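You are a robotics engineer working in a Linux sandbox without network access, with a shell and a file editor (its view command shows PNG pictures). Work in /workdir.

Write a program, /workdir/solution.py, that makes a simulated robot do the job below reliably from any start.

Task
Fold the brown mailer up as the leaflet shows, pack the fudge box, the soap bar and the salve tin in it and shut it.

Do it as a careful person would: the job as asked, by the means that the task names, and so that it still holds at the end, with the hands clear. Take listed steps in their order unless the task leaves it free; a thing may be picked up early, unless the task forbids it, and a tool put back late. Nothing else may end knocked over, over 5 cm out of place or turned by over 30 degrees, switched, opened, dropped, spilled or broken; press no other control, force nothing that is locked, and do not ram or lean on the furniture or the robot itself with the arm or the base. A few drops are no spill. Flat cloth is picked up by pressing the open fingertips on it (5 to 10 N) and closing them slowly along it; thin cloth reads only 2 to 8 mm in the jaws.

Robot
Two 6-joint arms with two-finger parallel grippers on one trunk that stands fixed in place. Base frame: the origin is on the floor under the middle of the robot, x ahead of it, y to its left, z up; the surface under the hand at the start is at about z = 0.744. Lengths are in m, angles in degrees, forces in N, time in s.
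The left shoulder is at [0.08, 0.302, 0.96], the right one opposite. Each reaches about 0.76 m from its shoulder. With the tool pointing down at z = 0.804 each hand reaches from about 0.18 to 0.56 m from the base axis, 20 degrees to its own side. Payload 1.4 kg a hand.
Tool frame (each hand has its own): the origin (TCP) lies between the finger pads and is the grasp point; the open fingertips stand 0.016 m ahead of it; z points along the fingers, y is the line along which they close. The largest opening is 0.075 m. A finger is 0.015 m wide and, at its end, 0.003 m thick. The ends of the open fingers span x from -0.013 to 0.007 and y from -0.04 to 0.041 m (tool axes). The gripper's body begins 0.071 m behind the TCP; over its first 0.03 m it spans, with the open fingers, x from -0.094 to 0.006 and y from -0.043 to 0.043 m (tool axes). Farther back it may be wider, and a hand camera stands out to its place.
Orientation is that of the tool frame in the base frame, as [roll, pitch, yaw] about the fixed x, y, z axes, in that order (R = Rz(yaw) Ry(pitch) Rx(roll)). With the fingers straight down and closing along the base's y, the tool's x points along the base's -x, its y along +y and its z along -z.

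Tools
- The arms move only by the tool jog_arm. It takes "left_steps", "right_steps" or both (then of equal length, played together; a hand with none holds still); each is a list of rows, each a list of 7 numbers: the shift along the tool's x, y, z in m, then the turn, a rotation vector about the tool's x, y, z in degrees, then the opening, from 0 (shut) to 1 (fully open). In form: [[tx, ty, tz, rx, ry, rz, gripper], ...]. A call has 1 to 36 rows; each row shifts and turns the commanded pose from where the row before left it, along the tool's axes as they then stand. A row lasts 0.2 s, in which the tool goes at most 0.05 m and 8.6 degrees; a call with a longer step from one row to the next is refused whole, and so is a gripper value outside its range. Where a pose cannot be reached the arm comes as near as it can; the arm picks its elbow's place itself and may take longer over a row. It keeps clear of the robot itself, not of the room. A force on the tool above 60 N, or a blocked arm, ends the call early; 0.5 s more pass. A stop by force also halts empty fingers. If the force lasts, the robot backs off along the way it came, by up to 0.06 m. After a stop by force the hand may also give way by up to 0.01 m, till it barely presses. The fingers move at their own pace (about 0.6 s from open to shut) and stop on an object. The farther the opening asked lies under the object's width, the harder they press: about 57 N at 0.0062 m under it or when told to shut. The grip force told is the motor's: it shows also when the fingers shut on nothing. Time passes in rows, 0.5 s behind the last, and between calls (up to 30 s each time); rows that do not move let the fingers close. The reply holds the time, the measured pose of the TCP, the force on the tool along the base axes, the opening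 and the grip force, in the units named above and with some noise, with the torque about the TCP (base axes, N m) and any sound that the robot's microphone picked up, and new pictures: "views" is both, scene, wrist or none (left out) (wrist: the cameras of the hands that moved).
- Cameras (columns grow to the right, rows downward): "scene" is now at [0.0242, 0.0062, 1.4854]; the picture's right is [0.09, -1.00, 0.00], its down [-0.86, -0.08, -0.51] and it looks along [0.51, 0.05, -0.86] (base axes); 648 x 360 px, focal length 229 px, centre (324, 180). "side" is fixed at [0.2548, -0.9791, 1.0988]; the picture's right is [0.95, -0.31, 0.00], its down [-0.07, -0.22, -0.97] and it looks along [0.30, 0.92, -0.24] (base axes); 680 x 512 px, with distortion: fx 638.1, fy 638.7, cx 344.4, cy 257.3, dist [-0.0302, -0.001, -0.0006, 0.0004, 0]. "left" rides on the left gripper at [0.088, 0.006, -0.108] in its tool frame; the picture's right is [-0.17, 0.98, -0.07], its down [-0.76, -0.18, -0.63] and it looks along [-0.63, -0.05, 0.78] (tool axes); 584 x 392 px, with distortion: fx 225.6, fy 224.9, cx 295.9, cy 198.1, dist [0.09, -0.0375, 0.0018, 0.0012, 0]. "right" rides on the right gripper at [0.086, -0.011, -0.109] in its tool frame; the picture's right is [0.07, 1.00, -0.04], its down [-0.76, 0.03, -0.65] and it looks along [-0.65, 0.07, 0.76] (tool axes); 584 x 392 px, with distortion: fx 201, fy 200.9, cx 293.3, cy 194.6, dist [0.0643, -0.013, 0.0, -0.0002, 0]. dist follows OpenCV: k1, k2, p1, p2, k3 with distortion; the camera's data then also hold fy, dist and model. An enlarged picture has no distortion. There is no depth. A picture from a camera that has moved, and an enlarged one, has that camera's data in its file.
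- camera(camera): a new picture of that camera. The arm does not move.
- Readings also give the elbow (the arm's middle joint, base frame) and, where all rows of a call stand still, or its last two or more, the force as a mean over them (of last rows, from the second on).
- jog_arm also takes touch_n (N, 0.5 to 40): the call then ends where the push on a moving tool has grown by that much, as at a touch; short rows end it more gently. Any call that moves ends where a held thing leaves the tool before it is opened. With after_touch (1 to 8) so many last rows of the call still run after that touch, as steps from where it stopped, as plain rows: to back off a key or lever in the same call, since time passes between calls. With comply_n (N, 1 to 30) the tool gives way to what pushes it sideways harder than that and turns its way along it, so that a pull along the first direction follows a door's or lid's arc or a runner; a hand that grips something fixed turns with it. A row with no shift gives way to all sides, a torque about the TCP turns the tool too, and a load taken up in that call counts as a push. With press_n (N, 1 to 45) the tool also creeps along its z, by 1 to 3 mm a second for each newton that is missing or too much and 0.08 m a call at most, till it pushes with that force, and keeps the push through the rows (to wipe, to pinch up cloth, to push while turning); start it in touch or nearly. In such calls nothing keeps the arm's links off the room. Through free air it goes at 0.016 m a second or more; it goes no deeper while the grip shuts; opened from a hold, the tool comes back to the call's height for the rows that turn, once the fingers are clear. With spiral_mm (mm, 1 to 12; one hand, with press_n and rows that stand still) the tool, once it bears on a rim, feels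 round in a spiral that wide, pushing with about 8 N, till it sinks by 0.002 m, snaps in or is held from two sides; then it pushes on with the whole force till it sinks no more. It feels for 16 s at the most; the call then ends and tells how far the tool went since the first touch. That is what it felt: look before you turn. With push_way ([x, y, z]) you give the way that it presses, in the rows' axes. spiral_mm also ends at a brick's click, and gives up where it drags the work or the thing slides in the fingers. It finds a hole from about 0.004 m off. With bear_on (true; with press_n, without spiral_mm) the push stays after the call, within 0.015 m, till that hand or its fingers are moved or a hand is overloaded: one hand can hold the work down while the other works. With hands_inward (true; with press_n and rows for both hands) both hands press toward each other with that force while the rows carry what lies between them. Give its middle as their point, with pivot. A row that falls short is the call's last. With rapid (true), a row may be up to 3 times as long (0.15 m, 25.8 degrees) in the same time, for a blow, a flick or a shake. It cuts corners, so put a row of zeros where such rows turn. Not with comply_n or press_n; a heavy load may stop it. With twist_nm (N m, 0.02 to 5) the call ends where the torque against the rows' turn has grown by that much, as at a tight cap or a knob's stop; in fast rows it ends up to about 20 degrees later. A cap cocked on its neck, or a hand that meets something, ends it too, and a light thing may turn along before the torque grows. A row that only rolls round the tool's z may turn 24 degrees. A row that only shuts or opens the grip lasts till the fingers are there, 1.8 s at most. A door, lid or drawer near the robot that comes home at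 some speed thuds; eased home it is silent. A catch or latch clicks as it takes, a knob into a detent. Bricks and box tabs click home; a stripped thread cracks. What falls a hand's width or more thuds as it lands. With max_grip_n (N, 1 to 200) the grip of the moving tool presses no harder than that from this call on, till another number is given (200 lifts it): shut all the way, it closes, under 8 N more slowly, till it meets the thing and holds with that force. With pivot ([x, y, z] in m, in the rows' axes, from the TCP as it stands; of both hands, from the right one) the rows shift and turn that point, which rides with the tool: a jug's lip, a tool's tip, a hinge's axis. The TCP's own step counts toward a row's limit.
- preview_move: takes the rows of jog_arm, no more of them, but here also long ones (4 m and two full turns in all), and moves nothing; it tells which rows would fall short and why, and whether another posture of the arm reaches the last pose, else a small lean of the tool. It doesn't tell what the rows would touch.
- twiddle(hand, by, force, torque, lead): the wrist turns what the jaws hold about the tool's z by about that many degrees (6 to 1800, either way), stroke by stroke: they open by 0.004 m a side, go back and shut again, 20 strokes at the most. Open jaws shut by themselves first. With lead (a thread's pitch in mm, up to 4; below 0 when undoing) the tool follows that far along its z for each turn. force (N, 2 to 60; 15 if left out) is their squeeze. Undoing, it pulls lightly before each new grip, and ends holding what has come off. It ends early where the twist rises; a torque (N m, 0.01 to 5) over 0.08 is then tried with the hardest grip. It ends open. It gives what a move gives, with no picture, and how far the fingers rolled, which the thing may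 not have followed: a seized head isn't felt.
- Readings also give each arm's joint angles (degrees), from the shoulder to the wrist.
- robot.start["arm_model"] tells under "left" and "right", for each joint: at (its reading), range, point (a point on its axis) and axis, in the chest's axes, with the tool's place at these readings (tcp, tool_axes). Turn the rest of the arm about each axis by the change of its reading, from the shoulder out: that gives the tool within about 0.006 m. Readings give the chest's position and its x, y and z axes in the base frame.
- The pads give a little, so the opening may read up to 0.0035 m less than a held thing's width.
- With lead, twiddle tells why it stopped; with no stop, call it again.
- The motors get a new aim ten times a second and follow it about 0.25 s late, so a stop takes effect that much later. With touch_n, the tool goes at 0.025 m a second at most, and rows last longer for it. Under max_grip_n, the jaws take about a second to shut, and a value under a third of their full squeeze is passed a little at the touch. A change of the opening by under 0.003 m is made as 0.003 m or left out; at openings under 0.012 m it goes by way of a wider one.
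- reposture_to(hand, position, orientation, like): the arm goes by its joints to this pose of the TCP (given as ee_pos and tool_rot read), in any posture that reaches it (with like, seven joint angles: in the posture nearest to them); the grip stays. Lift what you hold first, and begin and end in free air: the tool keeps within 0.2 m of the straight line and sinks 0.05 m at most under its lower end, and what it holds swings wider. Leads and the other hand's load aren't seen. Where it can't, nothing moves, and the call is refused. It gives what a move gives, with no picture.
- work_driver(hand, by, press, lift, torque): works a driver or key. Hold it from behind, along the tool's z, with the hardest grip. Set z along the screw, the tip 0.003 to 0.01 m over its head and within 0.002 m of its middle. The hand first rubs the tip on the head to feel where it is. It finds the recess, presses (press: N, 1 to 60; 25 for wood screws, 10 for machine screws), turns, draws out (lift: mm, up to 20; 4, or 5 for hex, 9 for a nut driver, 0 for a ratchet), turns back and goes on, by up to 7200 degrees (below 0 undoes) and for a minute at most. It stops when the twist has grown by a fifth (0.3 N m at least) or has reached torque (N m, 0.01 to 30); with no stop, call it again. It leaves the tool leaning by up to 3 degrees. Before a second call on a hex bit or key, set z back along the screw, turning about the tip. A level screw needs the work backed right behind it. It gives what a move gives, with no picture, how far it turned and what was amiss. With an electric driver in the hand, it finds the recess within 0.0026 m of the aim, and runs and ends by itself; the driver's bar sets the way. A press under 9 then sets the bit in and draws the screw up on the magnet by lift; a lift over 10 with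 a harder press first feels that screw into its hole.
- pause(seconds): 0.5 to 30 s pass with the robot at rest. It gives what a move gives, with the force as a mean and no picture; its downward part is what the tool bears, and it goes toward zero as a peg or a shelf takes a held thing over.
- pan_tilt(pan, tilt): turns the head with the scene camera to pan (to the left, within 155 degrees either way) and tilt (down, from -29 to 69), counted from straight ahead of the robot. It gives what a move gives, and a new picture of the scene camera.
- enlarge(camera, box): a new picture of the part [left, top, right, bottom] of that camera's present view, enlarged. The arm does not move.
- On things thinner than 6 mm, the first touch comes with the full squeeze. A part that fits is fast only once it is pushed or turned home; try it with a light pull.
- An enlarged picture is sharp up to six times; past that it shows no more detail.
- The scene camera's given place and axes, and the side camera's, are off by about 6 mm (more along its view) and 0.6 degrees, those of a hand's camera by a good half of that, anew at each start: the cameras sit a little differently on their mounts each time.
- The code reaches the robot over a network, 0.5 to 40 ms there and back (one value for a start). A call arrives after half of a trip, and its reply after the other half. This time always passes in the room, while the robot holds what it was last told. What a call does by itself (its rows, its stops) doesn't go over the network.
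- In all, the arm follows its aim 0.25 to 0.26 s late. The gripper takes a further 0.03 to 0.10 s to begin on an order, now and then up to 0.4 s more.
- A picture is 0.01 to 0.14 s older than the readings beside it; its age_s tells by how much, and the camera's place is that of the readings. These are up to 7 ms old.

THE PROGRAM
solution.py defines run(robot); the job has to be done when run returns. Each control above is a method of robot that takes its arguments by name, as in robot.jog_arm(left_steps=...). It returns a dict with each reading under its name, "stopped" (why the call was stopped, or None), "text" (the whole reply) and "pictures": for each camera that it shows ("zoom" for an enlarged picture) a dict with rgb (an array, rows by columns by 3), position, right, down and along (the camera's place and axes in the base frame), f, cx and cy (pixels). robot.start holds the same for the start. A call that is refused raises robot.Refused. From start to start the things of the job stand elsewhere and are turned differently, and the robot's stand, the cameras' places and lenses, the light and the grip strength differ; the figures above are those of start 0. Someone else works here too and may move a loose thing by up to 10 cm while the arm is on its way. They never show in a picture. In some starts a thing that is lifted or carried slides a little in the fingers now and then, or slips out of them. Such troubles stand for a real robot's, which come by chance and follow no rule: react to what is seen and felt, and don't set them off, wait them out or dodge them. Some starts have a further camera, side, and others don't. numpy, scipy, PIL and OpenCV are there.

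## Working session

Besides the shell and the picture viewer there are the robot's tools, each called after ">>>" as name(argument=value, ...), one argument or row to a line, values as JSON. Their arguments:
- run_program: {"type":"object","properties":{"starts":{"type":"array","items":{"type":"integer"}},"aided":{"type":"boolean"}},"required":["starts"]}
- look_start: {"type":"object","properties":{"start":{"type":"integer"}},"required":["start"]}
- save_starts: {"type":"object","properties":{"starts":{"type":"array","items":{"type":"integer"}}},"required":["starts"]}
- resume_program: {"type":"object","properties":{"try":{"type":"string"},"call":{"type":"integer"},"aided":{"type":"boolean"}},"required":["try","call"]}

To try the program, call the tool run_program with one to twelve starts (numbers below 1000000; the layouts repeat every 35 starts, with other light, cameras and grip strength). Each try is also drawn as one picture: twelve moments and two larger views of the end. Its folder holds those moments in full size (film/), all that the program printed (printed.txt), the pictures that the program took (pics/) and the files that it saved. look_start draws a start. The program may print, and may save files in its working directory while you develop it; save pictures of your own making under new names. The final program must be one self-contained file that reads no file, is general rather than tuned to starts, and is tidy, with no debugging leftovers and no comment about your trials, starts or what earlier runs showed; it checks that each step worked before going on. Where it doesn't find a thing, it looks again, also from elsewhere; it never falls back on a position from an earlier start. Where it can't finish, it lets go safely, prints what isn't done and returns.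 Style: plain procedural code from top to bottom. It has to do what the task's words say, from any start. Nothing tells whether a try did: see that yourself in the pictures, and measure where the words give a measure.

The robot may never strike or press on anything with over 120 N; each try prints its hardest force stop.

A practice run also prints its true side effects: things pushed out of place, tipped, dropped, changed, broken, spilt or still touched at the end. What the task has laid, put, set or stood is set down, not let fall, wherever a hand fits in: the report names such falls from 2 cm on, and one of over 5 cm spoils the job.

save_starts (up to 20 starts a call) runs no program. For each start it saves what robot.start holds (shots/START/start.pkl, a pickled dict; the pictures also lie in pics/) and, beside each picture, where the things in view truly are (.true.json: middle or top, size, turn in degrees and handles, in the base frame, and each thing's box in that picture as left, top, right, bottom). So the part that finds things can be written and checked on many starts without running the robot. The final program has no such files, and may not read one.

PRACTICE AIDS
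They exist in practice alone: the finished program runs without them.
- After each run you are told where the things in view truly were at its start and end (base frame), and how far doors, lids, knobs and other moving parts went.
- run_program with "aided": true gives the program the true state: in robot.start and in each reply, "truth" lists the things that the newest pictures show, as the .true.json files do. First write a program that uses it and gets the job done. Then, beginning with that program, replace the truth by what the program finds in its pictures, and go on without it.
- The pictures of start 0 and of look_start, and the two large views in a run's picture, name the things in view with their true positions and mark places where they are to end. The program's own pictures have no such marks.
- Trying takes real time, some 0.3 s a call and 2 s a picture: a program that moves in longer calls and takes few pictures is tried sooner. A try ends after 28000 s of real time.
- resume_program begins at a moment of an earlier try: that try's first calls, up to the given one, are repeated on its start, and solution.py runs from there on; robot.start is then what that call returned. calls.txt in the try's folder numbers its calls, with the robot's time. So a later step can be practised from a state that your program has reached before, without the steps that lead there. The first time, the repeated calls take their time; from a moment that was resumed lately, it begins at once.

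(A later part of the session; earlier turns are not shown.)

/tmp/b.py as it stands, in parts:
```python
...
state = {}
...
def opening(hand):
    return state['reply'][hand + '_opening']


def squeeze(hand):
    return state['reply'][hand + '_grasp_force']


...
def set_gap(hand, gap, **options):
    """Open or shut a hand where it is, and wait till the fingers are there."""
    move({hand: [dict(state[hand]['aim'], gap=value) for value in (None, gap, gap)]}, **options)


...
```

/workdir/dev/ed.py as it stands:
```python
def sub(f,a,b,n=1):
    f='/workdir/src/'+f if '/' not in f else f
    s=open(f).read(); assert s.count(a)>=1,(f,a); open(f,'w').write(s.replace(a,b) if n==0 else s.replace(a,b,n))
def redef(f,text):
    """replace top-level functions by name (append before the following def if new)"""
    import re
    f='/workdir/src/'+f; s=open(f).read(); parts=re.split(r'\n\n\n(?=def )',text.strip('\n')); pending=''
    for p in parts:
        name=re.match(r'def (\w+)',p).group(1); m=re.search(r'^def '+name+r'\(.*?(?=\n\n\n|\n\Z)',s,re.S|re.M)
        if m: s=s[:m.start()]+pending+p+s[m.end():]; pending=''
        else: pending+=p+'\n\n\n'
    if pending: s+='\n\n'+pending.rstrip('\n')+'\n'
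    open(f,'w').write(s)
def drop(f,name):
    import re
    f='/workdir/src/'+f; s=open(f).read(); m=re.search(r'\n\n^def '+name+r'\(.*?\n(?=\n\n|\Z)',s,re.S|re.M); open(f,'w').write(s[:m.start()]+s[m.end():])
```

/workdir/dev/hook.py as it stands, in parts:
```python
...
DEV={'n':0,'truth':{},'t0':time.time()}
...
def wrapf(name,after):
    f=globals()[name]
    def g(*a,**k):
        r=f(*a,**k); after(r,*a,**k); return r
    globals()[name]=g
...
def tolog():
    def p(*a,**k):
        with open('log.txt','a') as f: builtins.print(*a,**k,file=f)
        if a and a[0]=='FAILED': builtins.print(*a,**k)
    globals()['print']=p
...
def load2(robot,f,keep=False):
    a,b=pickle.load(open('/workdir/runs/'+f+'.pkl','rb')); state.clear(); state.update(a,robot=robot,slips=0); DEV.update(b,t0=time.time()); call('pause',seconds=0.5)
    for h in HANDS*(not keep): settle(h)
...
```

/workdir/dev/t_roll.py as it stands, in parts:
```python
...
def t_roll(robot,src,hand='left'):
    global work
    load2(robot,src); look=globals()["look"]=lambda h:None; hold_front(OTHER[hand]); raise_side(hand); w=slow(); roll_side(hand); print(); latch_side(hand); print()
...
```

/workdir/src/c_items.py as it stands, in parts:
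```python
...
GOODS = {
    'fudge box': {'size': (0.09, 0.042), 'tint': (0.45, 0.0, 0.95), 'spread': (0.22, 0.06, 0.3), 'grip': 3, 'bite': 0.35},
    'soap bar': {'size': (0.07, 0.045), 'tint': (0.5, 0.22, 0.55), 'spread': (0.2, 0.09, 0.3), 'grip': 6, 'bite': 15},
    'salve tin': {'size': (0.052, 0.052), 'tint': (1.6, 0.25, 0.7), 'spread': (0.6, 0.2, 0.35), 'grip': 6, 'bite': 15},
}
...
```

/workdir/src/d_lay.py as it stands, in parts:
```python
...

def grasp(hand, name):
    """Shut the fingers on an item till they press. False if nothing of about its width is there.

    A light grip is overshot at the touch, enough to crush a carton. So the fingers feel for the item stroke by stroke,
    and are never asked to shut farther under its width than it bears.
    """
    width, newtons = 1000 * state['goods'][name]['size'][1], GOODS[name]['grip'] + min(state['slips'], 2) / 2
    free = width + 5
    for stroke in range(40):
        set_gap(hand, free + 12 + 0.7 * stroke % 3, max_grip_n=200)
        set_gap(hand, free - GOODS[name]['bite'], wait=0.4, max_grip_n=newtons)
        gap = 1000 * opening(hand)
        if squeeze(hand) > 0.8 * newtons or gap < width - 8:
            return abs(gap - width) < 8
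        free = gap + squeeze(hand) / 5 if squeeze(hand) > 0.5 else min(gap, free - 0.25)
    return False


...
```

```bash
cd /workdir && python3 - <<'E'
exec(open('dev/ed.py').read())
redef('d_lay.py','''def grasp(hand, name):
    """Shut the fingers on an item till they press. False if nothing of about its width is there.

    The fingers shut in steps of some millimetres, and a whole step crushes a carton. So they feel for such an item
    stroke by stroke, each from another opening, and are only asked to go as far as they have been before.
    """
    width, newtons = 1000 * state['goods'][name]['size'][1], GOODS[name]['grip'] + min(state['slips'], 2) / 2
    free = width + 5
    for stroke in range(60):
        set_gap(hand, free + 12 + 0.7 * stroke % 3, max_grip_n=200)
        set_gap(hand, free - GOODS[name]['bite'], wait=0.4, max_grip_n=newtons)
        gap = 1000 * opening(hand)
        if squeeze(hand) > 0.8 * newtons or gap < width - 8:
            return abs(gap - width) < 8
        free = min(gap + squeeze(hand) / 5, free - 0.05)
    return False
''')
sub('c_items.py',"'bite': 0.35","'bite': 0")
E
grep -n "def grasp" -A18 src/d_lay.py | tail -8
cat > solution.py <<'E'
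exec(open('/workdir/dev/hook.py').read()); exec(open('/workdir/dev/t_roll.py').read())
def run(robot):
    load2(robot,'162_start199/S_cal'); tolog(); rng=np.random.default_rng(2); out=[]
    wrapf('set_gap',lambda r,h,g,**k: print(f"{g:.1f}:{1000*opening(h):.1f}/{squeeze(h)}",end=' '))
    for i in range(100):
        state['goods']['fudge box']={'size':(0.085,rng.uniform(0.035,0.037) if i>9 else 0.041)}; n=DEV['n']; t=state['reply']['t']
        ok=grasp('left','fudge box'); out.append((squeeze('left'),1000*opening('left'),DEV['n']-n,state['reply']['t']-t))
        if not ok or opening('left')<0.036: break
    builtins.print(len(out),out[-1],*np.round(np.percentile(out,(0,10,50,90,100),0).T,1))
E
```

```text
96-        gap = 1000 * opening(hand)
97-        if squeeze(hand) > 0.8 * newtons or gap < width - 8:
98-            return abs(gap - width) < 8
99-        free = min(gap + squeeze(hand) / 5, free - 0.05)
100-    return False
101-
102-
103-def pick_up(name, pitches):
```

>>> resume_program(
  try="162_start199",
  call=74,
)

```text
start 199: the program ran to its end; ended at 587 s after 293 calls; force stops 0; side effects: fudge broken; fudge is still touched; picture: runs/182_start199/film.png
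truly, at the start (base frame, m): brown mailer middle [0.372, 0.004, 0.732], turned -42.0 degrees; fudge box middle [0.382, 0.309, 0.741], turned 169.0 degrees; brown mailer inside top [0.375, 0.007, 0.734], turned -42.0 degrees; soap bar middle [0.286, 0.228, 0.741], turned 62.0 degrees; salve tin middle [0.25, -0.271, 0.74], turned -87.0 degrees; brown mailer front wall middle [0.312, -0.064, 0.732], turned to 0.0 degrees (shut 90.0, open 0.0); brown mailer right front ear middle [0.403, -0.144, 0.732], turned to -0.0 degrees (shut 90.0, open 0.0); brown mailer left front ear middle [0.222, 0.017, 0.732], turned to -0.0 degrees (shut 90.0, open 0.0); brown mailer right outer wall middle [0.47, -0.083, 0.732], turned to -0.0 degrees (shut 90.0, open 0.0); brown mailer left back ear middle [0.341, 0.152, 0.732], turned to 0.0 degrees (shut 90.0, open 0.0); brown mailer right wall top middle [0.497, -0.107, 0.732], turned to 0.0 degrees (shut 90.0, open 0.0); brown mailer left outer wall middle [0.274, 0.091, 0.732], turned to -0.0 degrees (shut 90.0, open 0.0); brown mailer left wall top middle [0.247, 0.115, 0.732], turned to 0.0 degrees (shut 90.0, open 0.0); brown mailer left inner wall middle [0.221, 0.138, 0.732], turned to 0.0 degrees (shut 90.0, open 0.0); brown mailer right inner wall middle [0.523, -0.13, 0.732], turned to 0.0 degrees (shut 90.0, open 0.0); brown mailer back wall middle [0.433, 0.073, 0.732], turned to -0.0 degrees (shut 90.0, open 0.0)
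truly, at the end (base frame, m): brown mailer middle [0.372, 0.004, 0.732], turned -42.0 degrees; fudge box middle [0.382, 0.309, 0.741], turned 169.0 degrees; brown mailer inside top [0.375, 0.007, 0.734], turned -42.0 degrees; soap bar middle [0.286, 0.228, 0.741], turned 62.0 degrees; salve tin middle [0.25, -0.271, 0.74], turned -87.0 degrees; brown mailer left lid wing middle [0.41, 0.214, 0.732], turned to 0.0 degrees (shut 90.0, open 0.0); brown mailer left back ear middle [0.341, 0.152, 0.732], turned to 0.0 degrees (shut 90.0, open 0.0); brown mailer tuck flap middle [0.55, 0.204, 0.732], turned to -0.0 degrees (shut 90.0, open 0.0); brown mailer lid middle [0.493, 0.14, 0.732], turned to -0.0 degrees (shut 90.0, open 0.0); brown mailer left inner wall middle [0.221, 0.138, 0.732], turned to 0.0 degrees (shut 90.0, open 0.0); brown mailer left wall top middle [0.247, 0.115, 0.732], turned to 0.0 degrees (shut 90.0, open 0.0); brown mailer left outer wall middle [0.274, 0.091, 0.732], turned to -0.0 degrees (shut 90.0, open 0.0); brown mailer back wall middle [0.433, 0.073, 0.732], turned to -0.0 degrees (shut 90.0, open 0.0); brown mailer right lid wing middle [0.576, 0.066, 0.732], turned to 0.0 degrees (shut 90.0, open 0.0); brown mailer left front ear middle [0.222, 0.017, 0.732], turned to -0.0 degrees (shut 90.0, open 0.0); brown mailer right back ear middle [0.523, -0.009, 0.732], turned to 0.0 degrees (shut 90.0, open 0.0)
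truly, parts that move: brown mailer front wall turns from 90 (shut) to 0 (open) degrees: 0 at the start, 0 to 0 on the way, 0 at the end; brown mailer right front ear turns from 90 (shut) to 0 (open) degrees: -0 at the start, -0 to -0 on the way, -0 at the end; brown mailer left front ear turns from 90 (shut) to 0 (open) degrees: -0 at the start, -0 to -0 on the way, -0 at the end; brown mailer right outer wall turns from 90 (shut) to 0 (open) degrees: -0 at the start, -0 to -0 on the way, -0 at the end; brown mailer left back ear turns from 90 (shut) to 0 (open) degrees: 0 at the start, 0 to 0 on the way, 0 at the end; brown mailer right wall top turns from 90 (shut) to 0 (open) degrees: 0 at the start, 0 to 0 on the way, 0 at the end; brown mailer left outer wall turns from 90 (shut) to 0 (open) degrees: -0 at the start, -0 to -0 on the way, -0 at the end; brown mailer left wall top turns from 90 (shut) to 0 (open) degrees: 0 at the start, 0 to 0 on the way, 0 at the end
8 (2.4, 31.9, 64, 112.99999999999994) [2.4 2.9 4.8 5.3 5.5] [31.9 35.9 37.6 37.9 38. ] [24.  28.2 30.  48.6 64. ] [ 41.5  48.7  53.   84.7 113. ]
```

```bash
cd /workdir && cp best.py solution.py; cat runs/182*/log.txt | cut -c1-900 | tail -6
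```

```text
58.0:57.5/0.0 46.0:45.8/0.0 58.5:58.8/0.0 45.8:46.8/0.0 59.1:58.8/0.0 45.8:44.1/0.0 58.2:58.2/0.0 44.1:43.0/0.1 57.8:58.2/0.0 43.0:42.0/0.0 54.5:54.2/0.0 42.0:41.2/0.0 54.4:54.2/0.1 41.2:42.2/0.1 55.1:55.4/0.1 41.2:40.5/0.0 55.1:55.6/0.1 40.5:39.7/0.5 52.1:51.7/0.0 39.8:39.7/0.0 52.7:52.7/0.0 39.7:40.7/0.1 53.3:53.8/0.0 39.6:40.7/0.0 54.0:53.8/0.1 39.6:38.9/0.6 51.1:50.8/0.1 39.0:38.9/0.7 51.8:51.9/0.1 39.0:39.9/0.2 52.4:52.9/0.0 38.9:38.2/1.9 52.8:53.3/0.1 38.6:38.4/1.3 53.4:53.6/0.0 38.5:38.6/1.2 51.1:50.6/0.0 38.5:38.9/0.6 51.7:51.9/0.1 38.4:37.6/5.0 206 t=328 grasp True fudg seen 41.0 order 38.4 open 37.6 F 5.0
58.0:57.5/0.0 46.0:45.6/0.1 58.3:58.6/0.3 45.6:45.6/0.1 59.0:58.6/0.1 45.6:43.9/0.0 58.0:57.8/0.1 43.9:42.8/0.0 57.6:57.8/0.1 42.8:42.8/0.0 55.2:54.8/0.0 42.8:42.8/0.1 55.9:55.9/0.0 42.7:40.7/0.1 54.6:54.8/0.2 40.7:40.1/0.0 54.7:55.0/0.0 40.1:40.1/0.1 52.3:52.1/0.0 40.0:39.1/0.0 52.1:52.1/0.1 39.1:40.1/0.1 52.8:53.1/0.1 39.1:38.4/1.5 53.1:53.3/0.1 38.7:38.6/1.2 50.8:50.6/0.0 38.6:38.6/0.8 51.4:51.7/0.1 38.6:37.6/5.2 236 t=380 grasp True fudg seen 41.0 order 38.6 open 37.6 F 5.2
58.0:57.5/0.1 46.0:45.6/0.0 58.3:58.6/0.1 45.6:46.6/0.0 59.0:58.6/0.0 45.6:46.4/1.8 59.6:59.6/0.0 45.5:44.5/0.0 59.3:59.6/0.0 44.5:44.9/0.1 57.0:56.9/0.0 44.5:45.1/0.0 57.6:57.1/0.0 44.4:45.1/0.0 58.3:58.2/0.0 44.4:43.0/0.0 57.6:57.1/0.0 43.0:42.0/0.1 54.3:54.2/0.0 42.0:42.0/0.0 55.0:55.0/0.0 42.0:40.1/0.0 53.8:54.2/0.1 40.1:39.1/0.0 53.5:53.1/0.1 39.1:38.4/1.5 50.8:50.4/0.0 38.7:38.9/0.5 51.4:51.9/0.0 38.6:37.6/4.9 266 t=432 grasp True fudg seen 41.0 order 38.6 open 37.6 F 4.9
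58.0:57.5/0.1 46.0:45.6/0.1 58.3:58.6/0.0 45.6:46.6/0.1 59.0:58.6/0.2 45.6:43.9/0.0 58.0:58.0/0.0 43.9:43.0/0.1 57.8:58.2/0.1 43.0:43.5/0.0 55.5:55.4/0.0 43.0:43.5/0.2 56.1:56.5/0.1 42.9:41.4/0.1 55.3:55.4/0.2 41.4:40.3/0.1 54.9:55.4/0.1 40.3:40.3/0.0 52.6:52.5/0.0 40.3:40.3/0.2 53.2:53.3/0.1 40.2:38.6/0.9 52.5:52.5/0.0 38.8:38.0/3.1 290 t=474 grasp True fudg seen 41.0 order 38.8 open 38.0 F 3.1
58.0:58.0/0.0 46.0:44.9/0.1 57.6:58.0/0.0 44.9:46.0/0.1 58.3:58.0/0.0 44.9:44.9/0.0 58.9:59.0/0.1 44.8:44.1/0.0 58.9:59.0/0.0 44.1:44.1/0.1 56.6:56.9/0.1 44.1:44.9/0.2 57.2:56.9/0.0 44.0:44.9/0.0 57.9:58.0/0.0 44.0:43.0/0.1 57.6:58.0/0.1 43.0:43.0/0.0 55.3:55.0/0.1 43.0:43.0/0.1 55.9:56.1/0.0 42.9:44.1/0.2 56.6:56.9/0.1 42.9:42.0/0.1 56.4:56.1/0.0 42.0:40.9/0.1 53.0:52.9/0.0 40.9:40.9/0.1 53.7:54.0/0.0 40.9:39.3/0.0 52.8:53.3/0.1 39.3:38.4/0.6 52.7:52.5/0.0 38.5:38.0/2.4 53.4:52.9/0.0 38.5:38.2/1.8 51.0:51.2/0.1 38.4:39.3/0.0 51.7:51.2/0.0 38.4:39.3/0.2 52.3:52.3/0.1 38.3:39.3/0.2 53.0:53.3/0.1 38.3:38.4/1.5 50.6:50.4/0.3 336 NOTE ['heard: crack'] None
38.2:38.0/0.0 51.1:51.0/0.1 38.0:39.1/0.0 51.8:52.1/0.0 38.0:37.4/0.0 51.9:52.3/0.0 37.4:37.4/0.0 49.6:49.3/0.1 37.4:37.6/0.1 50.2:50.6/0.1 37.3:35.7/0.0 49.3:49.6/0.0 35.7:34.7/0.0 49.0:48.5/0.0 34.7:33.6/0.0 45.6:45.6/0.1 33.6:33.6/0.1 46.2:46.6/0.1 33.6:31.9/2.4 354 t=587 grasp False fudg seen 41.0 order 33.6 open 31.9 F 2.4
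```

```bash
cd /workdir && for r in 172 173 174 175 176 177 178 179 180; do echo == $r; tail -n +2 runs/${r}_*/solution.py | cut -c1-260 | head -14; cut -c1-420 runs/${r}_*/printed.txt | tail -5; done; tail -8 runs/180*/calls.txt; sed -n '/^330 /,/^340 /p' runs/182*/calls.txt
```

```text
== 172
def run(robot):
    for g0 in np.arange(41,42,0.1):
        out=[]
        for g in g0-np.arange(8):
            r=robot.jog_arm(left_steps=[[1e-9,0,0,0,0,0,v/75] for v in (g+4.5,g+4.5,g,g)])
            out.append(f"{g:.1f}:{r['left_opening']*1000:.1f}/{r['left_grasp_force']}"+('CRACK' if 'crack' in r['text'] else ''))
            if r['left_grasp_force']>3: break
        print(*out)
41.5:41.8/0.0 40.5:40.7/0.0 39.5:39.7/0.1 38.5:38.6/0.2 37.5:37.8/0.1 36.5:36.7/0.1 35.5:35.7/0.1 34.5:34.7/0.0
41.6:41.8/0.0 40.6:40.7/0.1 39.6:39.7/0.0 38.6:38.6/0.1 37.6:37.8/0.2 36.6:36.7/0.0 35.6:35.7/0.1 34.6:34.7/0.0
41.7:41.8/0.1 40.7:40.7/0.1 39.7:39.7/0.1 38.7:38.6/0.0 37.7:37.8/0.1 36.7:36.7/0.1 35.7:35.7/0.1 34.7:34.7/0.2
41.8:41.8/0.0 40.8:40.7/0.0 39.8:39.7/0.2 38.8:38.6/0.1 37.8:37.8/0.0 36.8:36.7/0.0 35.8:35.7/0.1 34.8:34.7/0.1
41.9:41.8/0.0 40.9:40.7/0.0 39.9:39.7/0.1 38.9:38.6/0.1 37.9:37.8/0.0 36.9:36.7/0.2 35.9:35.7/0.1 34.9:34.7/0.0
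== 173
def run(robot):
    def go(gs,dz=0,**k):
        r=robot.jog_arm(left_steps=[[0,0,dz,0,0,0,v/75] for v in gs],**k)
        return r,f"{r['left_opening']*1000:.1f}/{r['left_grasp_force']}"+('CRACK' if 'crack' in r['text'] else '')
    go([75]*2,-0.025)
    for cap in (1,2,3,5,7.5,10):
        r0,_=go([75]*3,max_grip_n=200); r,s=go([0],0.0002,max_grip_n=cap); r2,s2=go([0],-0.0002,max_grip_n=cap); print('cap',cap,round(r['t']-r0['t'],2),s,round(r2['t']-r['t'],2),s2)
    go([64]*3,max_grip_n=200); go([64]*4,0.0125)
    for cap in (1,2,3):
        for g in np.arange(44,50,0.7):
            go([g]*2,max_grip_n=200); a=go([0]*3,max_grip_n=cap)[1]; b=go([0]*3,max_grip_n=cap)[1]; c=go([0]*3,max_grip_n=4)[1]; print(cap,a,b,c,end=' | ')
            if 'CRACK' in a+b+c: return
        print()
cap 3 5.3 0.0/0.0 0.7 0.0/0.0
cap 5 5.3 0.0/0.0 0.7 0.0/0.1
cap 7.5 5.1 0.0/0.0 0.7 0.0/0.0
cap 10 5.1 0.0/0.1 0.7 0.0/0.1
1 38.6/1.1 38.6/0.3 33.0/18.4CRACK | 
== 174
def run(robot):
    def go(gs,dz=0,**k):
        r=robot.jog_arm(left_steps=[[0,0,dz,0,0,0,v/75] for v in gs],**k)
        return r,f"{r['left_opening']*1000:.1f}/{r['left_grasp_force']}"+('CRACK' if 'crack' in r['text'] else '')
    for cap in (2,3):
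        print('cap',cap,end=': ')
        for g in np.arange(43,68,1):
            r0,_=go([g]*2,max_grip_n=200); r,a=go([0]*1,max_grip_n=cap); print(g,f"{r['t']-r0['t']:.1f}s",a,end='|')
            if 'CRACK' in a: return
        print()
cap 2: 43 0.9s 37.8/4.2|44 1.2s 37.6/4.7|45 1.1s 37.0/7.1|46 1.3s 37.6/3.3|47 1.3s 38.0/1.5|48 1.3s 38.2/1.4|49 1.4s 37.8/2.5|50 1.5s 38.0/1.4|51 1.5s 38.2/1.3|52 1.8s 37.8/2.5|53 1.5s 38.0/1.4|54 2.0s 37.2/6.4|55 1.9s 37.8/2.7|56 1.9s 38.0/2.3|57 2.1s 37.2/6.8|58 1.9s 37.8/3.5|59 2.2s 37.4/4.2|60 2.3s 36.3/18.9|61 2.3s 34.0/10.7CRACK|
== 175
def run(robot):
    def go(gs,dz=0,**k):
        r=robot.jog_arm(left_steps=[[0,0,dz,0,0,0,v/75] for v in gs],**k)
        return r
    go([75]*2,-0.025); rng=np.random.default_rng(1)
    for cap,n,step in ((2,120,6),(2,40,3.2),(2,30,2),(2,30,1),(200,20,2),(200,20,1)):
        o=[];t=[]
        for i in range(n):
            g=rng.uniform(40,50); r0=go([g+8,g+8,g,g],max_grip_n=200); g=r0['left_opening']*1000; r=go([g-step],max_grip_n=cap); o.append(g-step-1000*r['left_opening']); t.append(r['t']-r0['t'])
        v,c=np.unique(np.round(np.array(o)*2)/2,return_counts=True); print(cap,step,dict(zip(v.tolist(),c.tolist())),'t',np.round(np.percentile(t,(0,50,100)),1))
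2 3.2 {-0.5: 7, 0.0: 17, 1.0: 16} t [0.7 1.2 1.3]
2 2 {-1.0: 5, 1.0: 22, 2.0: 3} t [0.7 1.2 1.3]
2 1 {-1.0: 2, -0.5: 1, 0.0: 5, 1.0: 1, 2.0: 21} t [0.7 1.2 1.3]
200 2 {1.0: 20} t [0.7 1.2 1.3]
200 1 {-1.0: 20} t [0.7 0.7 0.8]
== 176
def run(robot):
    rng=np.random.default_rng(1)
    for cap,thr in ((3.5,2.5),(5,3)):
        out=[]
        for i in range(60):
            for g in rng.uniform(40,41)-np.arange(8):
                r=robot.jog_arm(left_steps=[[1e-9,0,0,0,0,0,v/75] for v in (g+4.5,g+4.5,g,g)],max_grip_n=cap)
                if 'crack' in r['text']: print('CRACK',cap,i,g,r['left_opening'],r['left_grasp_force'],out); return
                if r['left_grasp_force']>thr: break
            out.append(r['left_grasp_force'])
        print(cap,np.percentile(out,(0,10,25,50,75,90,95,100)))
    for i in range(40):
        g=37-i*0.12
        r=robot.jog_arm(left_steps=[[0,0,0,0,0,0,v/75] for v in (42,42,g,g)],max_grip_n=7.9)
CRACK 3.5 10 35.75351310867481 0.0361 0.2 [4.3, 4.0, 8.1, 6.3, 6.7, 4.8, 5.0, 5.4, 4.9, 4.8]
== 177
def run(robot):
    rng=np.random.default_rng(1)
    for cap in (3,4):
        out=[]
        for i in range(100):
            g=rng.uniform(44,64)
            r0=robot.jog_arm(left_steps=[[0,0,0,0,0,0,g/75]]*3,max_grip_n=200)
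            r=robot.jog_arm(left_steps=[[1e-12,0,0,0,0,0,0]]*16,max_grip_n=cap)
            if 'crack' in r['text']+r0['text']: print('CRACK',cap,i,g,r['t']-r0['t'],r['left_opening'],r['left_grasp_force'],[o[0] for o in out]); return
            out.append((r['left_grasp_force'],1000*r['left_opening'],r['t']-r0['t']))
        print(cap,np.round(np.percentile(out,(0,10,25,50,75,90,95,100),0).T,1))
CRACK 3 0 54.236432494005136 2.700000000000003 0.0351 6.0 []
== 178
def run(robot):
    rng=np.random.default_rng(1); log=[]
    def go(gs,cap):
        r=robot.jog_arm(left_steps=[[0,0,0,0,0,0,g/75] for g in gs],max_grip_n=cap)
        log.append(f"{gs[-1]:.1f}:{1000*r['left_opening']:.1f}/{r['left_grasp_force']}")
        if 'crack' in r['text']: print('CRACK',cap,len(log),log[-8:]); raise SystemExit
        return r['left_grasp_force'],1000*r['left_opening']
    try:
        for cap,b in ((1,38.2),(7,38.2),(1,37.7),(7,37.7),(1,37.2),(1,0),(2,37.2),(7,37.2),(1.5,0)):
            out=[]; log.clear()
            for i in range(40):
                go([rng.uniform(43,46)]*2,200); out.append(go([b]*4,cap))
            print(cap,b,*np.round(np.percentile(out,(0,25,50,75,90,100),0).T,1))
    except SystemExit: pass
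1 38.2 [0.  1.4 2.7 4.  6.3 7.1] [37.  37.6 37.8 38.2 38.4 38.9]
CRACK 7 40 ['45.6:45.8/0.1', '38.2:39.7/0.0', '45.6:45.8/0.1', '38.2:37.0/6.8', '45.6:46.0/0.0', '38.2:37.6/3.7', '44.4:44.5/0.0', '38.2:37.8/0.0']
== 179
def run(robot): series(robot,((1,38.2,50,150),(3,38.2,50,150),(1,0,50,100),(7,38.2,50,100)))
1 38.2 50 [0.  0.9 1.7 2.8 4.6 6.2 7.5] [37.  37.2 37.4 37.8 38.2 38.6 38.9]
3 38.2 50 [0.  0.1 0.9 1.8 3.5 4.9 7. ] [37.  37.2 37.6 38.  38.4 38.9 39.3]
CRACK 1 6 ['0.0:37.2/4.8@1010.4', '51.3:51.0/0.0@1011.5', '0.0:37.2/5.6@1013.9', '51.7:52.1/0.1@1015.0', '0.0:32.1/10.6@1017.8']
== 180
def run(robot):
    load2(robot,'162_start199/S_cal'); tolog(); rng=np.random.default_rng(2); out=[]
    for i in range(60):
        state['goods']['fudge box']={'size':(0.085,rng.uniform(0.036,0.038) if i>9 else 0.041)}; n=DEV['n']; t=state['reply']['t']
        ok=grasp('left','fudge box'); out.append((squeeze('left'),1000*opening('left'),DEV['n']-n,state['reply']['t']-t))
        if not ok or opening('left')<0.036: break
    builtins.print(len(out),out[-1],*np.round(np.percentile(out,(0,10,50,90,100),0).T,1))
1 (0.0, 41.2, 80, 132.9) [0. 0. 0. 0. 0.] [41.2 41.2 41.2 41.2 41.2] [80. 80. 80. 80. 80.] [132.9 132.9 132.9 132.9 132.9]
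150 200.6 s jog_arm
151 202.5 s jog_arm
152 203.9 s jog_arm
153 205.8 s jog_arm
154 207.1 s jog_arm
155 209.1 s jog_arm
156 210.4 s jog_arm
157 212.5 s jog_arm
330 521.9 s jog_arm
331 523.9 s jog_arm
332 525.0 s jog_arm
333 527.1 s jog_arm
334 528.5 s jog_arm
335 530.6 s jog_arm
336 532.0 s jog_arm
337 534.1 s jog_arm
338 535.4 s jog_arm
339 537.8 s jog_arm
340 538.9 s jog_arm
```

```bash
cd /workdir && cat > solution.py <<'E'
import numpy as np
def run(robot):
    rng=np.random.default_rng(3); log=[]; out=[]; contacts=0
    def go(g,n,cap):
        r=robot.jog_arm(left_steps=[[0,0,0,0,0,0,g/75]]*n,max_grip_n=cap)
        log.append(f"{g:.1f}:{1000*r['left_opening']:.1f}/{r['left_grasp_force']}@{r['t']:.1f}")
        if 'crack' in r['text']: print('CRACK',len(out),contacts,log[-5:]); raise SystemExit
        return r['left_grasp_force'],1000*r['left_opening']
    try:
        for i in range(100):
            free=rng.uniform(39.5,41)
            for stroke in range(60):
                go(free+12+0.7*(stroke+i)%3,2,200); F,gap=go(free,4,3); contacts+=F>0.5
                if F>2.4: break
                free=min(gap+F/5,free-0.05)
            out.append((F,gap,stroke+1,free))
    except SystemExit: pass
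    print(contacts,*np.round(np.percentile(out,(0,10,50,90,100),0).T,1))
E
```

```text
(no output)
```

>>> resume_program(
  try="162_start199",
  call=74,
)

```text
start 199: the program ran to its end; ended at 266 s after 124 calls; force stops 0; side effects: fudge broken; the hand isn't clear of fudge; picture: runs/183_start199/film.png
truly, at the start (base frame, m): brown mailer middle [0.372, 0.004, 0.732], turned -42.0 degrees; fudge box middle [0.382, 0.309, 0.741], turned 169.0 degrees; brown mailer inside top [0.375, 0.007, 0.734], turned -42.0 degrees; soap bar middle [0.286, 0.228, 0.741], turned 62.0 degrees; salve tin middle [0.25, -0.271, 0.74], turned -87.0 degrees; brown mailer front wall middle [0.312, -0.064, 0.732], turned to 0.0 degrees (shut 90.0, open 0.0); brown mailer right front ear middle [0.403, -0.144, 0.732], turned to -0.0 degrees (shut 90.0, open 0.0); brown mailer left front ear middle [0.222, 0.017, 0.732], turned to -0.0 degrees (shut 90.0, open 0.0); brown mailer right outer wall middle [0.47, -0.083, 0.732], turned to -0.0 degrees (shut 90.0, open 0.0); brown mailer left back ear middle [0.341, 0.152, 0.732], turned to 0.0 degrees (shut 90.0, open 0.0); brown mailer right wall top middle [0.497, -0.107, 0.732], turned to 0.0 degrees (shut 90.0, open 0.0); brown mailer left outer wall middle [0.274, 0.091, 0.732], turned to -0.0 degrees (shut 90.0, open 0.0); brown mailer left wall top middle [0.247, 0.115, 0.732], turned to 0.0 degrees (shut 90.0, open 0.0); brown mailer left inner wall middle [0.221, 0.138, 0.732], turned to 0.0 degrees (shut 90.0, open 0.0); brown mailer right inner wall middle [0.523, -0.13, 0.732], turned to 0.0 degrees (shut 90.0, open 0.0); brown mailer back wall middle [0.433, 0.073, 0.732], turned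 to -0.0 degrees (shut 90.0, open 0.0)
truly, at the end (base frame, m): brown mailer middle [0.372, 0.004, 0.732], turned -42.0 degrees; fudge box middle [0.383, 0.308, 0.741], turned 169.0 degrees; brown mailer inside top [0.375, 0.007, 0.734], turned -42.0 degrees; soap bar middle [0.286, 0.228, 0.741], turned 62.0 degrees; salve tin middle [0.25, -0.271, 0.74], turned -87.0 degrees; brown mailer left lid wing middle [0.41, 0.214, 0.732], turned to 0.0 degrees (shut 90.0, open 0.0); brown mailer left back ear middle [0.341, 0.152, 0.732], turned to 0.0 degrees (shut 90.0, open 0.0); brown mailer tuck flap middle [0.55, 0.204, 0.732], turned to -0.0 degrees (shut 90.0, open 0.0); brown mailer lid middle [0.493, 0.14, 0.732], turned to -0.0 degrees (shut 90.0, open 0.0); brown mailer left inner wall middle [0.221, 0.138, 0.732], turned to 0.0 degrees (shut 90.0, open 0.0); brown mailer left wall top middle [0.247, 0.115, 0.732], turned to 0.0 degrees (shut 90.0, open 0.0); brown mailer left outer wall middle [0.274, 0.091, 0.732], turned to -0.0 degrees (shut 90.0, open 0.0); brown mailer back wall middle [0.433, 0.073, 0.732], turned to -0.0 degrees (shut 90.0, open 0.0); brown mailer right lid wing middle [0.576, 0.066, 0.732], turned to 0.0 degrees (shut 90.0, open 0.0); brown mailer left front ear middle [0.222, 0.017, 0.732], turned to -0.0 degrees (shut 90.0, open 0.0); brown mailer right back ear middle [0.523, -0.009, 0.732], turned to 0.0 degrees (shut 90.0, open 0.0)
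truly, parts that move: brown mailer front wall turns from 90 (shut) to 0 (open) degrees: 0 at the start, 0 to 0 on the way, 0 at the end; brown mailer right front ear turns from 90 (shut) to 0 (open) degrees: -0 at the start, -0 to -0 on the way, -0 at the end; brown mailer left front ear turns from 90 (shut) to 0 (open) degrees: -0 at the start, -0 to -0 on the way, -0 at the end; brown mailer right outer wall turns from 90 (shut) to 0 (open) degrees: -0 at the start, -0 to -0 on the way, -0 at the end; brown mailer left back ear turns from 90 (shut) to 0 (open) degrees: 0 at the start, 0 to 0 on the way, 0 at the end; brown mailer right wall top turns from 90 (shut) to 0 (open) degrees: 0 at the start, 0 to 0 on the way, 0 at the end; brown mailer left outer wall turns from 90 (shut) to 0 (open) degrees: -0 at the start, -0 to -0 on the way, -0 at the end; brown mailer left wall top turns from 90 (shut) to 0 (open) degrees: 0 at the start, 0 to 0 on the way, 0 at the end
CRACK 9 28 ['38.4:39.1/0.1@259.6', '52.8:53.1/0.0@260.5', '38.4:38.6/1.1@262.4', '50.4:50.6/0.0@263.6', '38.3:38.9/0.1@265.8']
28 [2.9 3.1 3.9 5.6 7.2] [37.2 37.5 37.8 38.  38.2] [3.  4.6 6.  9.  9. ] [38.4 38.5 38.6 39.  39.1]
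```

```bash
cd /workdir && cp best.py solution.py; cat runs/172*/printed.txt | cut -c1-250 | head -6; grep -l "crack" runs/*/log.txt runs/*/printed.txt 2>/dev/null
```

```text
41.0:40.9/0.0 40.0:39.9/0.2 39.0:39.1/0.2 38.0:37.8/0.1CRACK 37.0:36.7/0.0 36.0:35.7/0.1 35.0:34.7/0.0 34.0:33.6/0.1
41.1:40.7/0.1 40.1:39.7/0.1 39.1:38.6/0.1 38.1:37.8/0.1 37.1:36.7/0.0 36.1:35.7/0.0 35.1:34.7/0.2 34.1:33.6/0.1
41.2:40.7/0.1 40.2:39.7/0.0 39.2:38.6/0.1 38.2:37.8/0.0 37.2:36.7/0.1 36.2:35.7/0.0 35.2:34.7/0.1 34.2:33.6/0.1
41.3:41.8/0.0 40.3:40.7/0.1 39.3:39.7/0.0 38.3:38.6/0.2 37.3:37.8/0.0 36.3:36.7/0.0 35.3:35.7/0.0 34.3:34.7/0.0
41.4:41.8/0.0 40.4:40.7/0.0 39.4:39.7/0.0 38.4:38.6/0.0 37.4:37.8/0.1 36.4:36.7/0.1 35.4:35.7/0.2 34.4:34.7/0.1
41.5:41.8/0.0 40.5:40.7/0.0 39.5:39.7/0.1 38.5:38.6/0.2 37.5:37.8/0.1 36.5:36.7/0.1 35.5:35.7/0.1 34.5:34.7/0.0
runs/123_start89/log.txt
runs/162_start195/log.txt
runs/162_start199/log.txt
runs/181_start199/log.txt
runs/182_start199/log.txt
runs/126_start89/printed.txt
runs/164_start195/printed.txt
runs/165_start199/printed.txt
runs/167_start195/printed.txt
```

```bash
cd /workdir && python3 - <<'E'
exec(open('dev/ed.py').read())
redef('d_lay.py','''def grasp(hand, name):
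    """Shut the fingers on an item till they press. False if nothing of about its width is there.

    The fingers shut in steps of 3 mm, and a whole step crushes a carton. So they feel for such an item stroke by
    stroke, each from another opening, and are never asked to go quite as far as they have found free.
    """
    width, newtons = 1000 * state['goods'][name]['size'][1], GOODS[name]['grip'] + min(state['slips'], 2) / 2
    free = width + 5
    for stroke in range(80):
        set_gap(hand, free + 12 + 0.7 * stroke % 3, max_grip_n=200)
        set_gap(hand, free + 0.3 if GOODS[name]['frail'] else free - 15, wait=0.4, max_grip_n=newtons)
        gap = 1000 * opening(hand)
        if squeeze(hand) > 0.8 * newtons or gap < width - 8:
            return abs(gap - width) < 8
        free = min(free, gap + squeeze(hand) / 5)
    return False
''')
sub('c_items.py',"'bite': 0}","'frail': True}")
s=open('src/c_items.py').read().replace("'bite': 15","'frail': False"); open('src/c_items.py','w').write(s)
E
sed -n 1,12p src/c_items.py
cat > solution.py <<'E'
exec(open('/workdir/dev/hook.py').read()); exec(open('/workdir/dev/t_roll.py').read())
def run(robot):
    load2(robot,'162_start199/S_cal'); tolog(); rng=np.random.default_rng(2); out=[]
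    wrapf('set_gap',lambda r,h,g,**k: print(f"{g:.1f}:{1000*opening(h):.1f}/{squeeze(h)}",end=' '))
    for i in range(80):
        state['goods']['fudge box']={'size':(0.085,rng.uniform(0.0345,0.036) if i>4 else 0.041)}; n=DEV['n']; t=state['reply']['t']
        ok=grasp('left','fudge box'); out.append((squeeze('left'),1000*opening('left'),DEV['n']-n,state['reply']['t']-t))
        if opening('left')<0.036: break
    builtins.print(len(out),out[-1],*np.round(np.percentile(out,(0,10,50,90,100),0).T,1))
E
```

```text
# ---------------------------------------------------------------- finding the goods

CELL = 0.005
TALL = 0.02
# Usual size; colour as in tints(), and how much it varies; the grip, in N and in mm asked under the item's width.
GOODS = {
    'fudge box': {'size': (0.09, 0.042), 'tint': (0.45, 0.0, 0.95), 'spread': (0.22, 0.06, 0.3), 'grip': 3, 'frail': True},
    'soap bar': {'size': (0.07, 0.045), 'tint': (0.5, 0.22, 0.55), 'spread': (0.2, 0.09, 0.3), 'grip': 6, 'frail': False},
    'salve tin': {'size': (0.052, 0.052), 'tint': (1.6, 0.25, 0.7), 'spread': (0.6, 0.2, 0.35), 'grip': 6, 'frail': False},
}
```

>>> resume_program(
  try="162_start199",
  call=74,
)

```text
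start 199: the program ran to its end; ended at 3586 s after 2043 calls; force stops 0; side effects: fudge is still touched; picture: runs/184_start199/film.png
truly, at the start (base frame, m): brown mailer middle [0.372, 0.004, 0.732], turned -42.0 degrees; fudge box middle [0.382, 0.309, 0.741], turned 169.0 degrees; brown mailer inside top [0.375, 0.007, 0.734], turned -42.0 degrees; soap bar middle [0.286, 0.228, 0.741], turned 62.0 degrees; salve tin middle [0.25, -0.271, 0.74], turned -87.0 degrees; brown mailer front wall middle [0.312, -0.064, 0.732], turned to 0.0 degrees (shut 90.0, open 0.0); brown mailer right front ear middle [0.403, -0.144, 0.732], turned to -0.0 degrees (shut 90.0, open 0.0); brown mailer left front ear middle [0.222, 0.017, 0.732], turned to -0.0 degrees (shut 90.0, open 0.0); brown mailer right outer wall middle [0.47, -0.083, 0.732], turned to -0.0 degrees (shut 90.0, open 0.0); brown mailer left back ear middle [0.341, 0.152, 0.732], turned to 0.0 degrees (shut 90.0, open 0.0); brown mailer right wall top middle [0.497, -0.107, 0.732], turned to 0.0 degrees (shut 90.0, open 0.0); brown mailer left outer wall middle [0.274, 0.091, 0.732], turned to -0.0 degrees (shut 90.0, open 0.0); brown mailer left wall top middle [0.247, 0.115, 0.732], turned to 0.0 degrees (shut 90.0, open 0.0); brown mailer left inner wall middle [0.221, 0.138, 0.732], turned to 0.0 degrees (shut 90.0, open 0.0); brown mailer right inner wall middle [0.523, -0.13, 0.732], turned to 0.0 degrees (shut 90.0, open 0.0); brown mailer back wall middle [0.433, 0.073, 0.732], turned to -0.0 degrees (shut 90.0, open 0.0)
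truly, at the end (base frame, m): brown mailer middle [0.372, 0.004, 0.732], turned -42.0 degrees; fudge box middle [0.335, 0.318, 0.741], turned 169.0 degrees; brown mailer inside top [0.375, 0.007, 0.734], turned -42.0 degrees; soap bar middle [0.286, 0.228, 0.741], turned 62.0 degrees; salve tin middle [0.25, -0.271, 0.74], turned -87.0 degrees; brown mailer left lid wing middle [0.41, 0.214, 0.732], turned to 0.0 degrees (shut 90.0, open 0.0); brown mailer left back ear middle [0.341, 0.152, 0.732], turned to 0.0 degrees (shut 90.0, open 0.0); brown mailer tuck flap middle [0.55, 0.204, 0.732], turned to -0.0 degrees (shut 90.0, open 0.0); brown mailer lid middle [0.493, 0.14, 0.732], turned to -0.0 degrees (shut 90.0, open 0.0); brown mailer left inner wall middle [0.221, 0.138, 0.732], turned to 0.0 degrees (shut 90.0, open 0.0); brown mailer left wall top middle [0.247, 0.115, 0.732], turned to 0.0 degrees (shut 90.0, open 0.0); brown mailer left outer wall middle [0.274, 0.091, 0.732], turned to -0.0 degrees (shut 90.0, open 0.0); brown mailer back wall middle [0.433, 0.073, 0.732], turned to -0.0 degrees (shut 90.0, open 0.0); brown mailer right lid wing middle [0.576, 0.066, 0.732], turned to 0.0 degrees (shut 90.0, open 0.0); brown mailer left front ear middle [0.222, 0.017, 0.732], turned to -0.0 degrees (shut 90.0, open 0.0); brown mailer right back ear middle [0.523, -0.009, 0.732], turned to 0.0 degrees (shut 90.0, open 0.0)
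truly, parts that move: brown mailer front wall turns from 90 (shut) to 0 (open) degrees: 0 at the start, 0 to 0 on the way, 0 at the end; brown mailer right front ear turns from 90 (shut) to 0 (open) degrees: -0 at the start, -0 to -0 on the way, -0 at the end; brown mailer left front ear turns from 90 (shut) to 0 (open) degrees: -0 at the start, -0 to -0 on the way, -0 at the end; brown mailer right outer wall turns from 90 (shut) to 0 (open) degrees: -0 at the start, -0 to -0 on the way, -0 at the end; brown mailer left back ear turns from 90 (shut) to 0 (open) degrees: 0 at the start, 0 to 0 on the way, 0 at the end; brown mailer right wall top turns from 90 (shut) to 0 (open) degrees: 0 at the start, 0 to 0 on the way, 0 at the end; brown mailer left outer wall turns from 90 (shut) to 0 (open) degrees: -0 at the start, -0 to -0 on the way, -0 at the end; brown mailer left wall top turns from 90 (shut) to 0 (open) degrees: 0 at the start, 0 to 0 on the way, 0 at the end
80 (3.7, 37.8, 26, 44.90000000000009) [2.5 2.5 3.1 4.2 5.2] [37.6 37.8 38.  38.  42. ] [ 6.   9.8 24.  48.2 66. ] [ 10.4  16.9  40.9  82.4 114.3]
```

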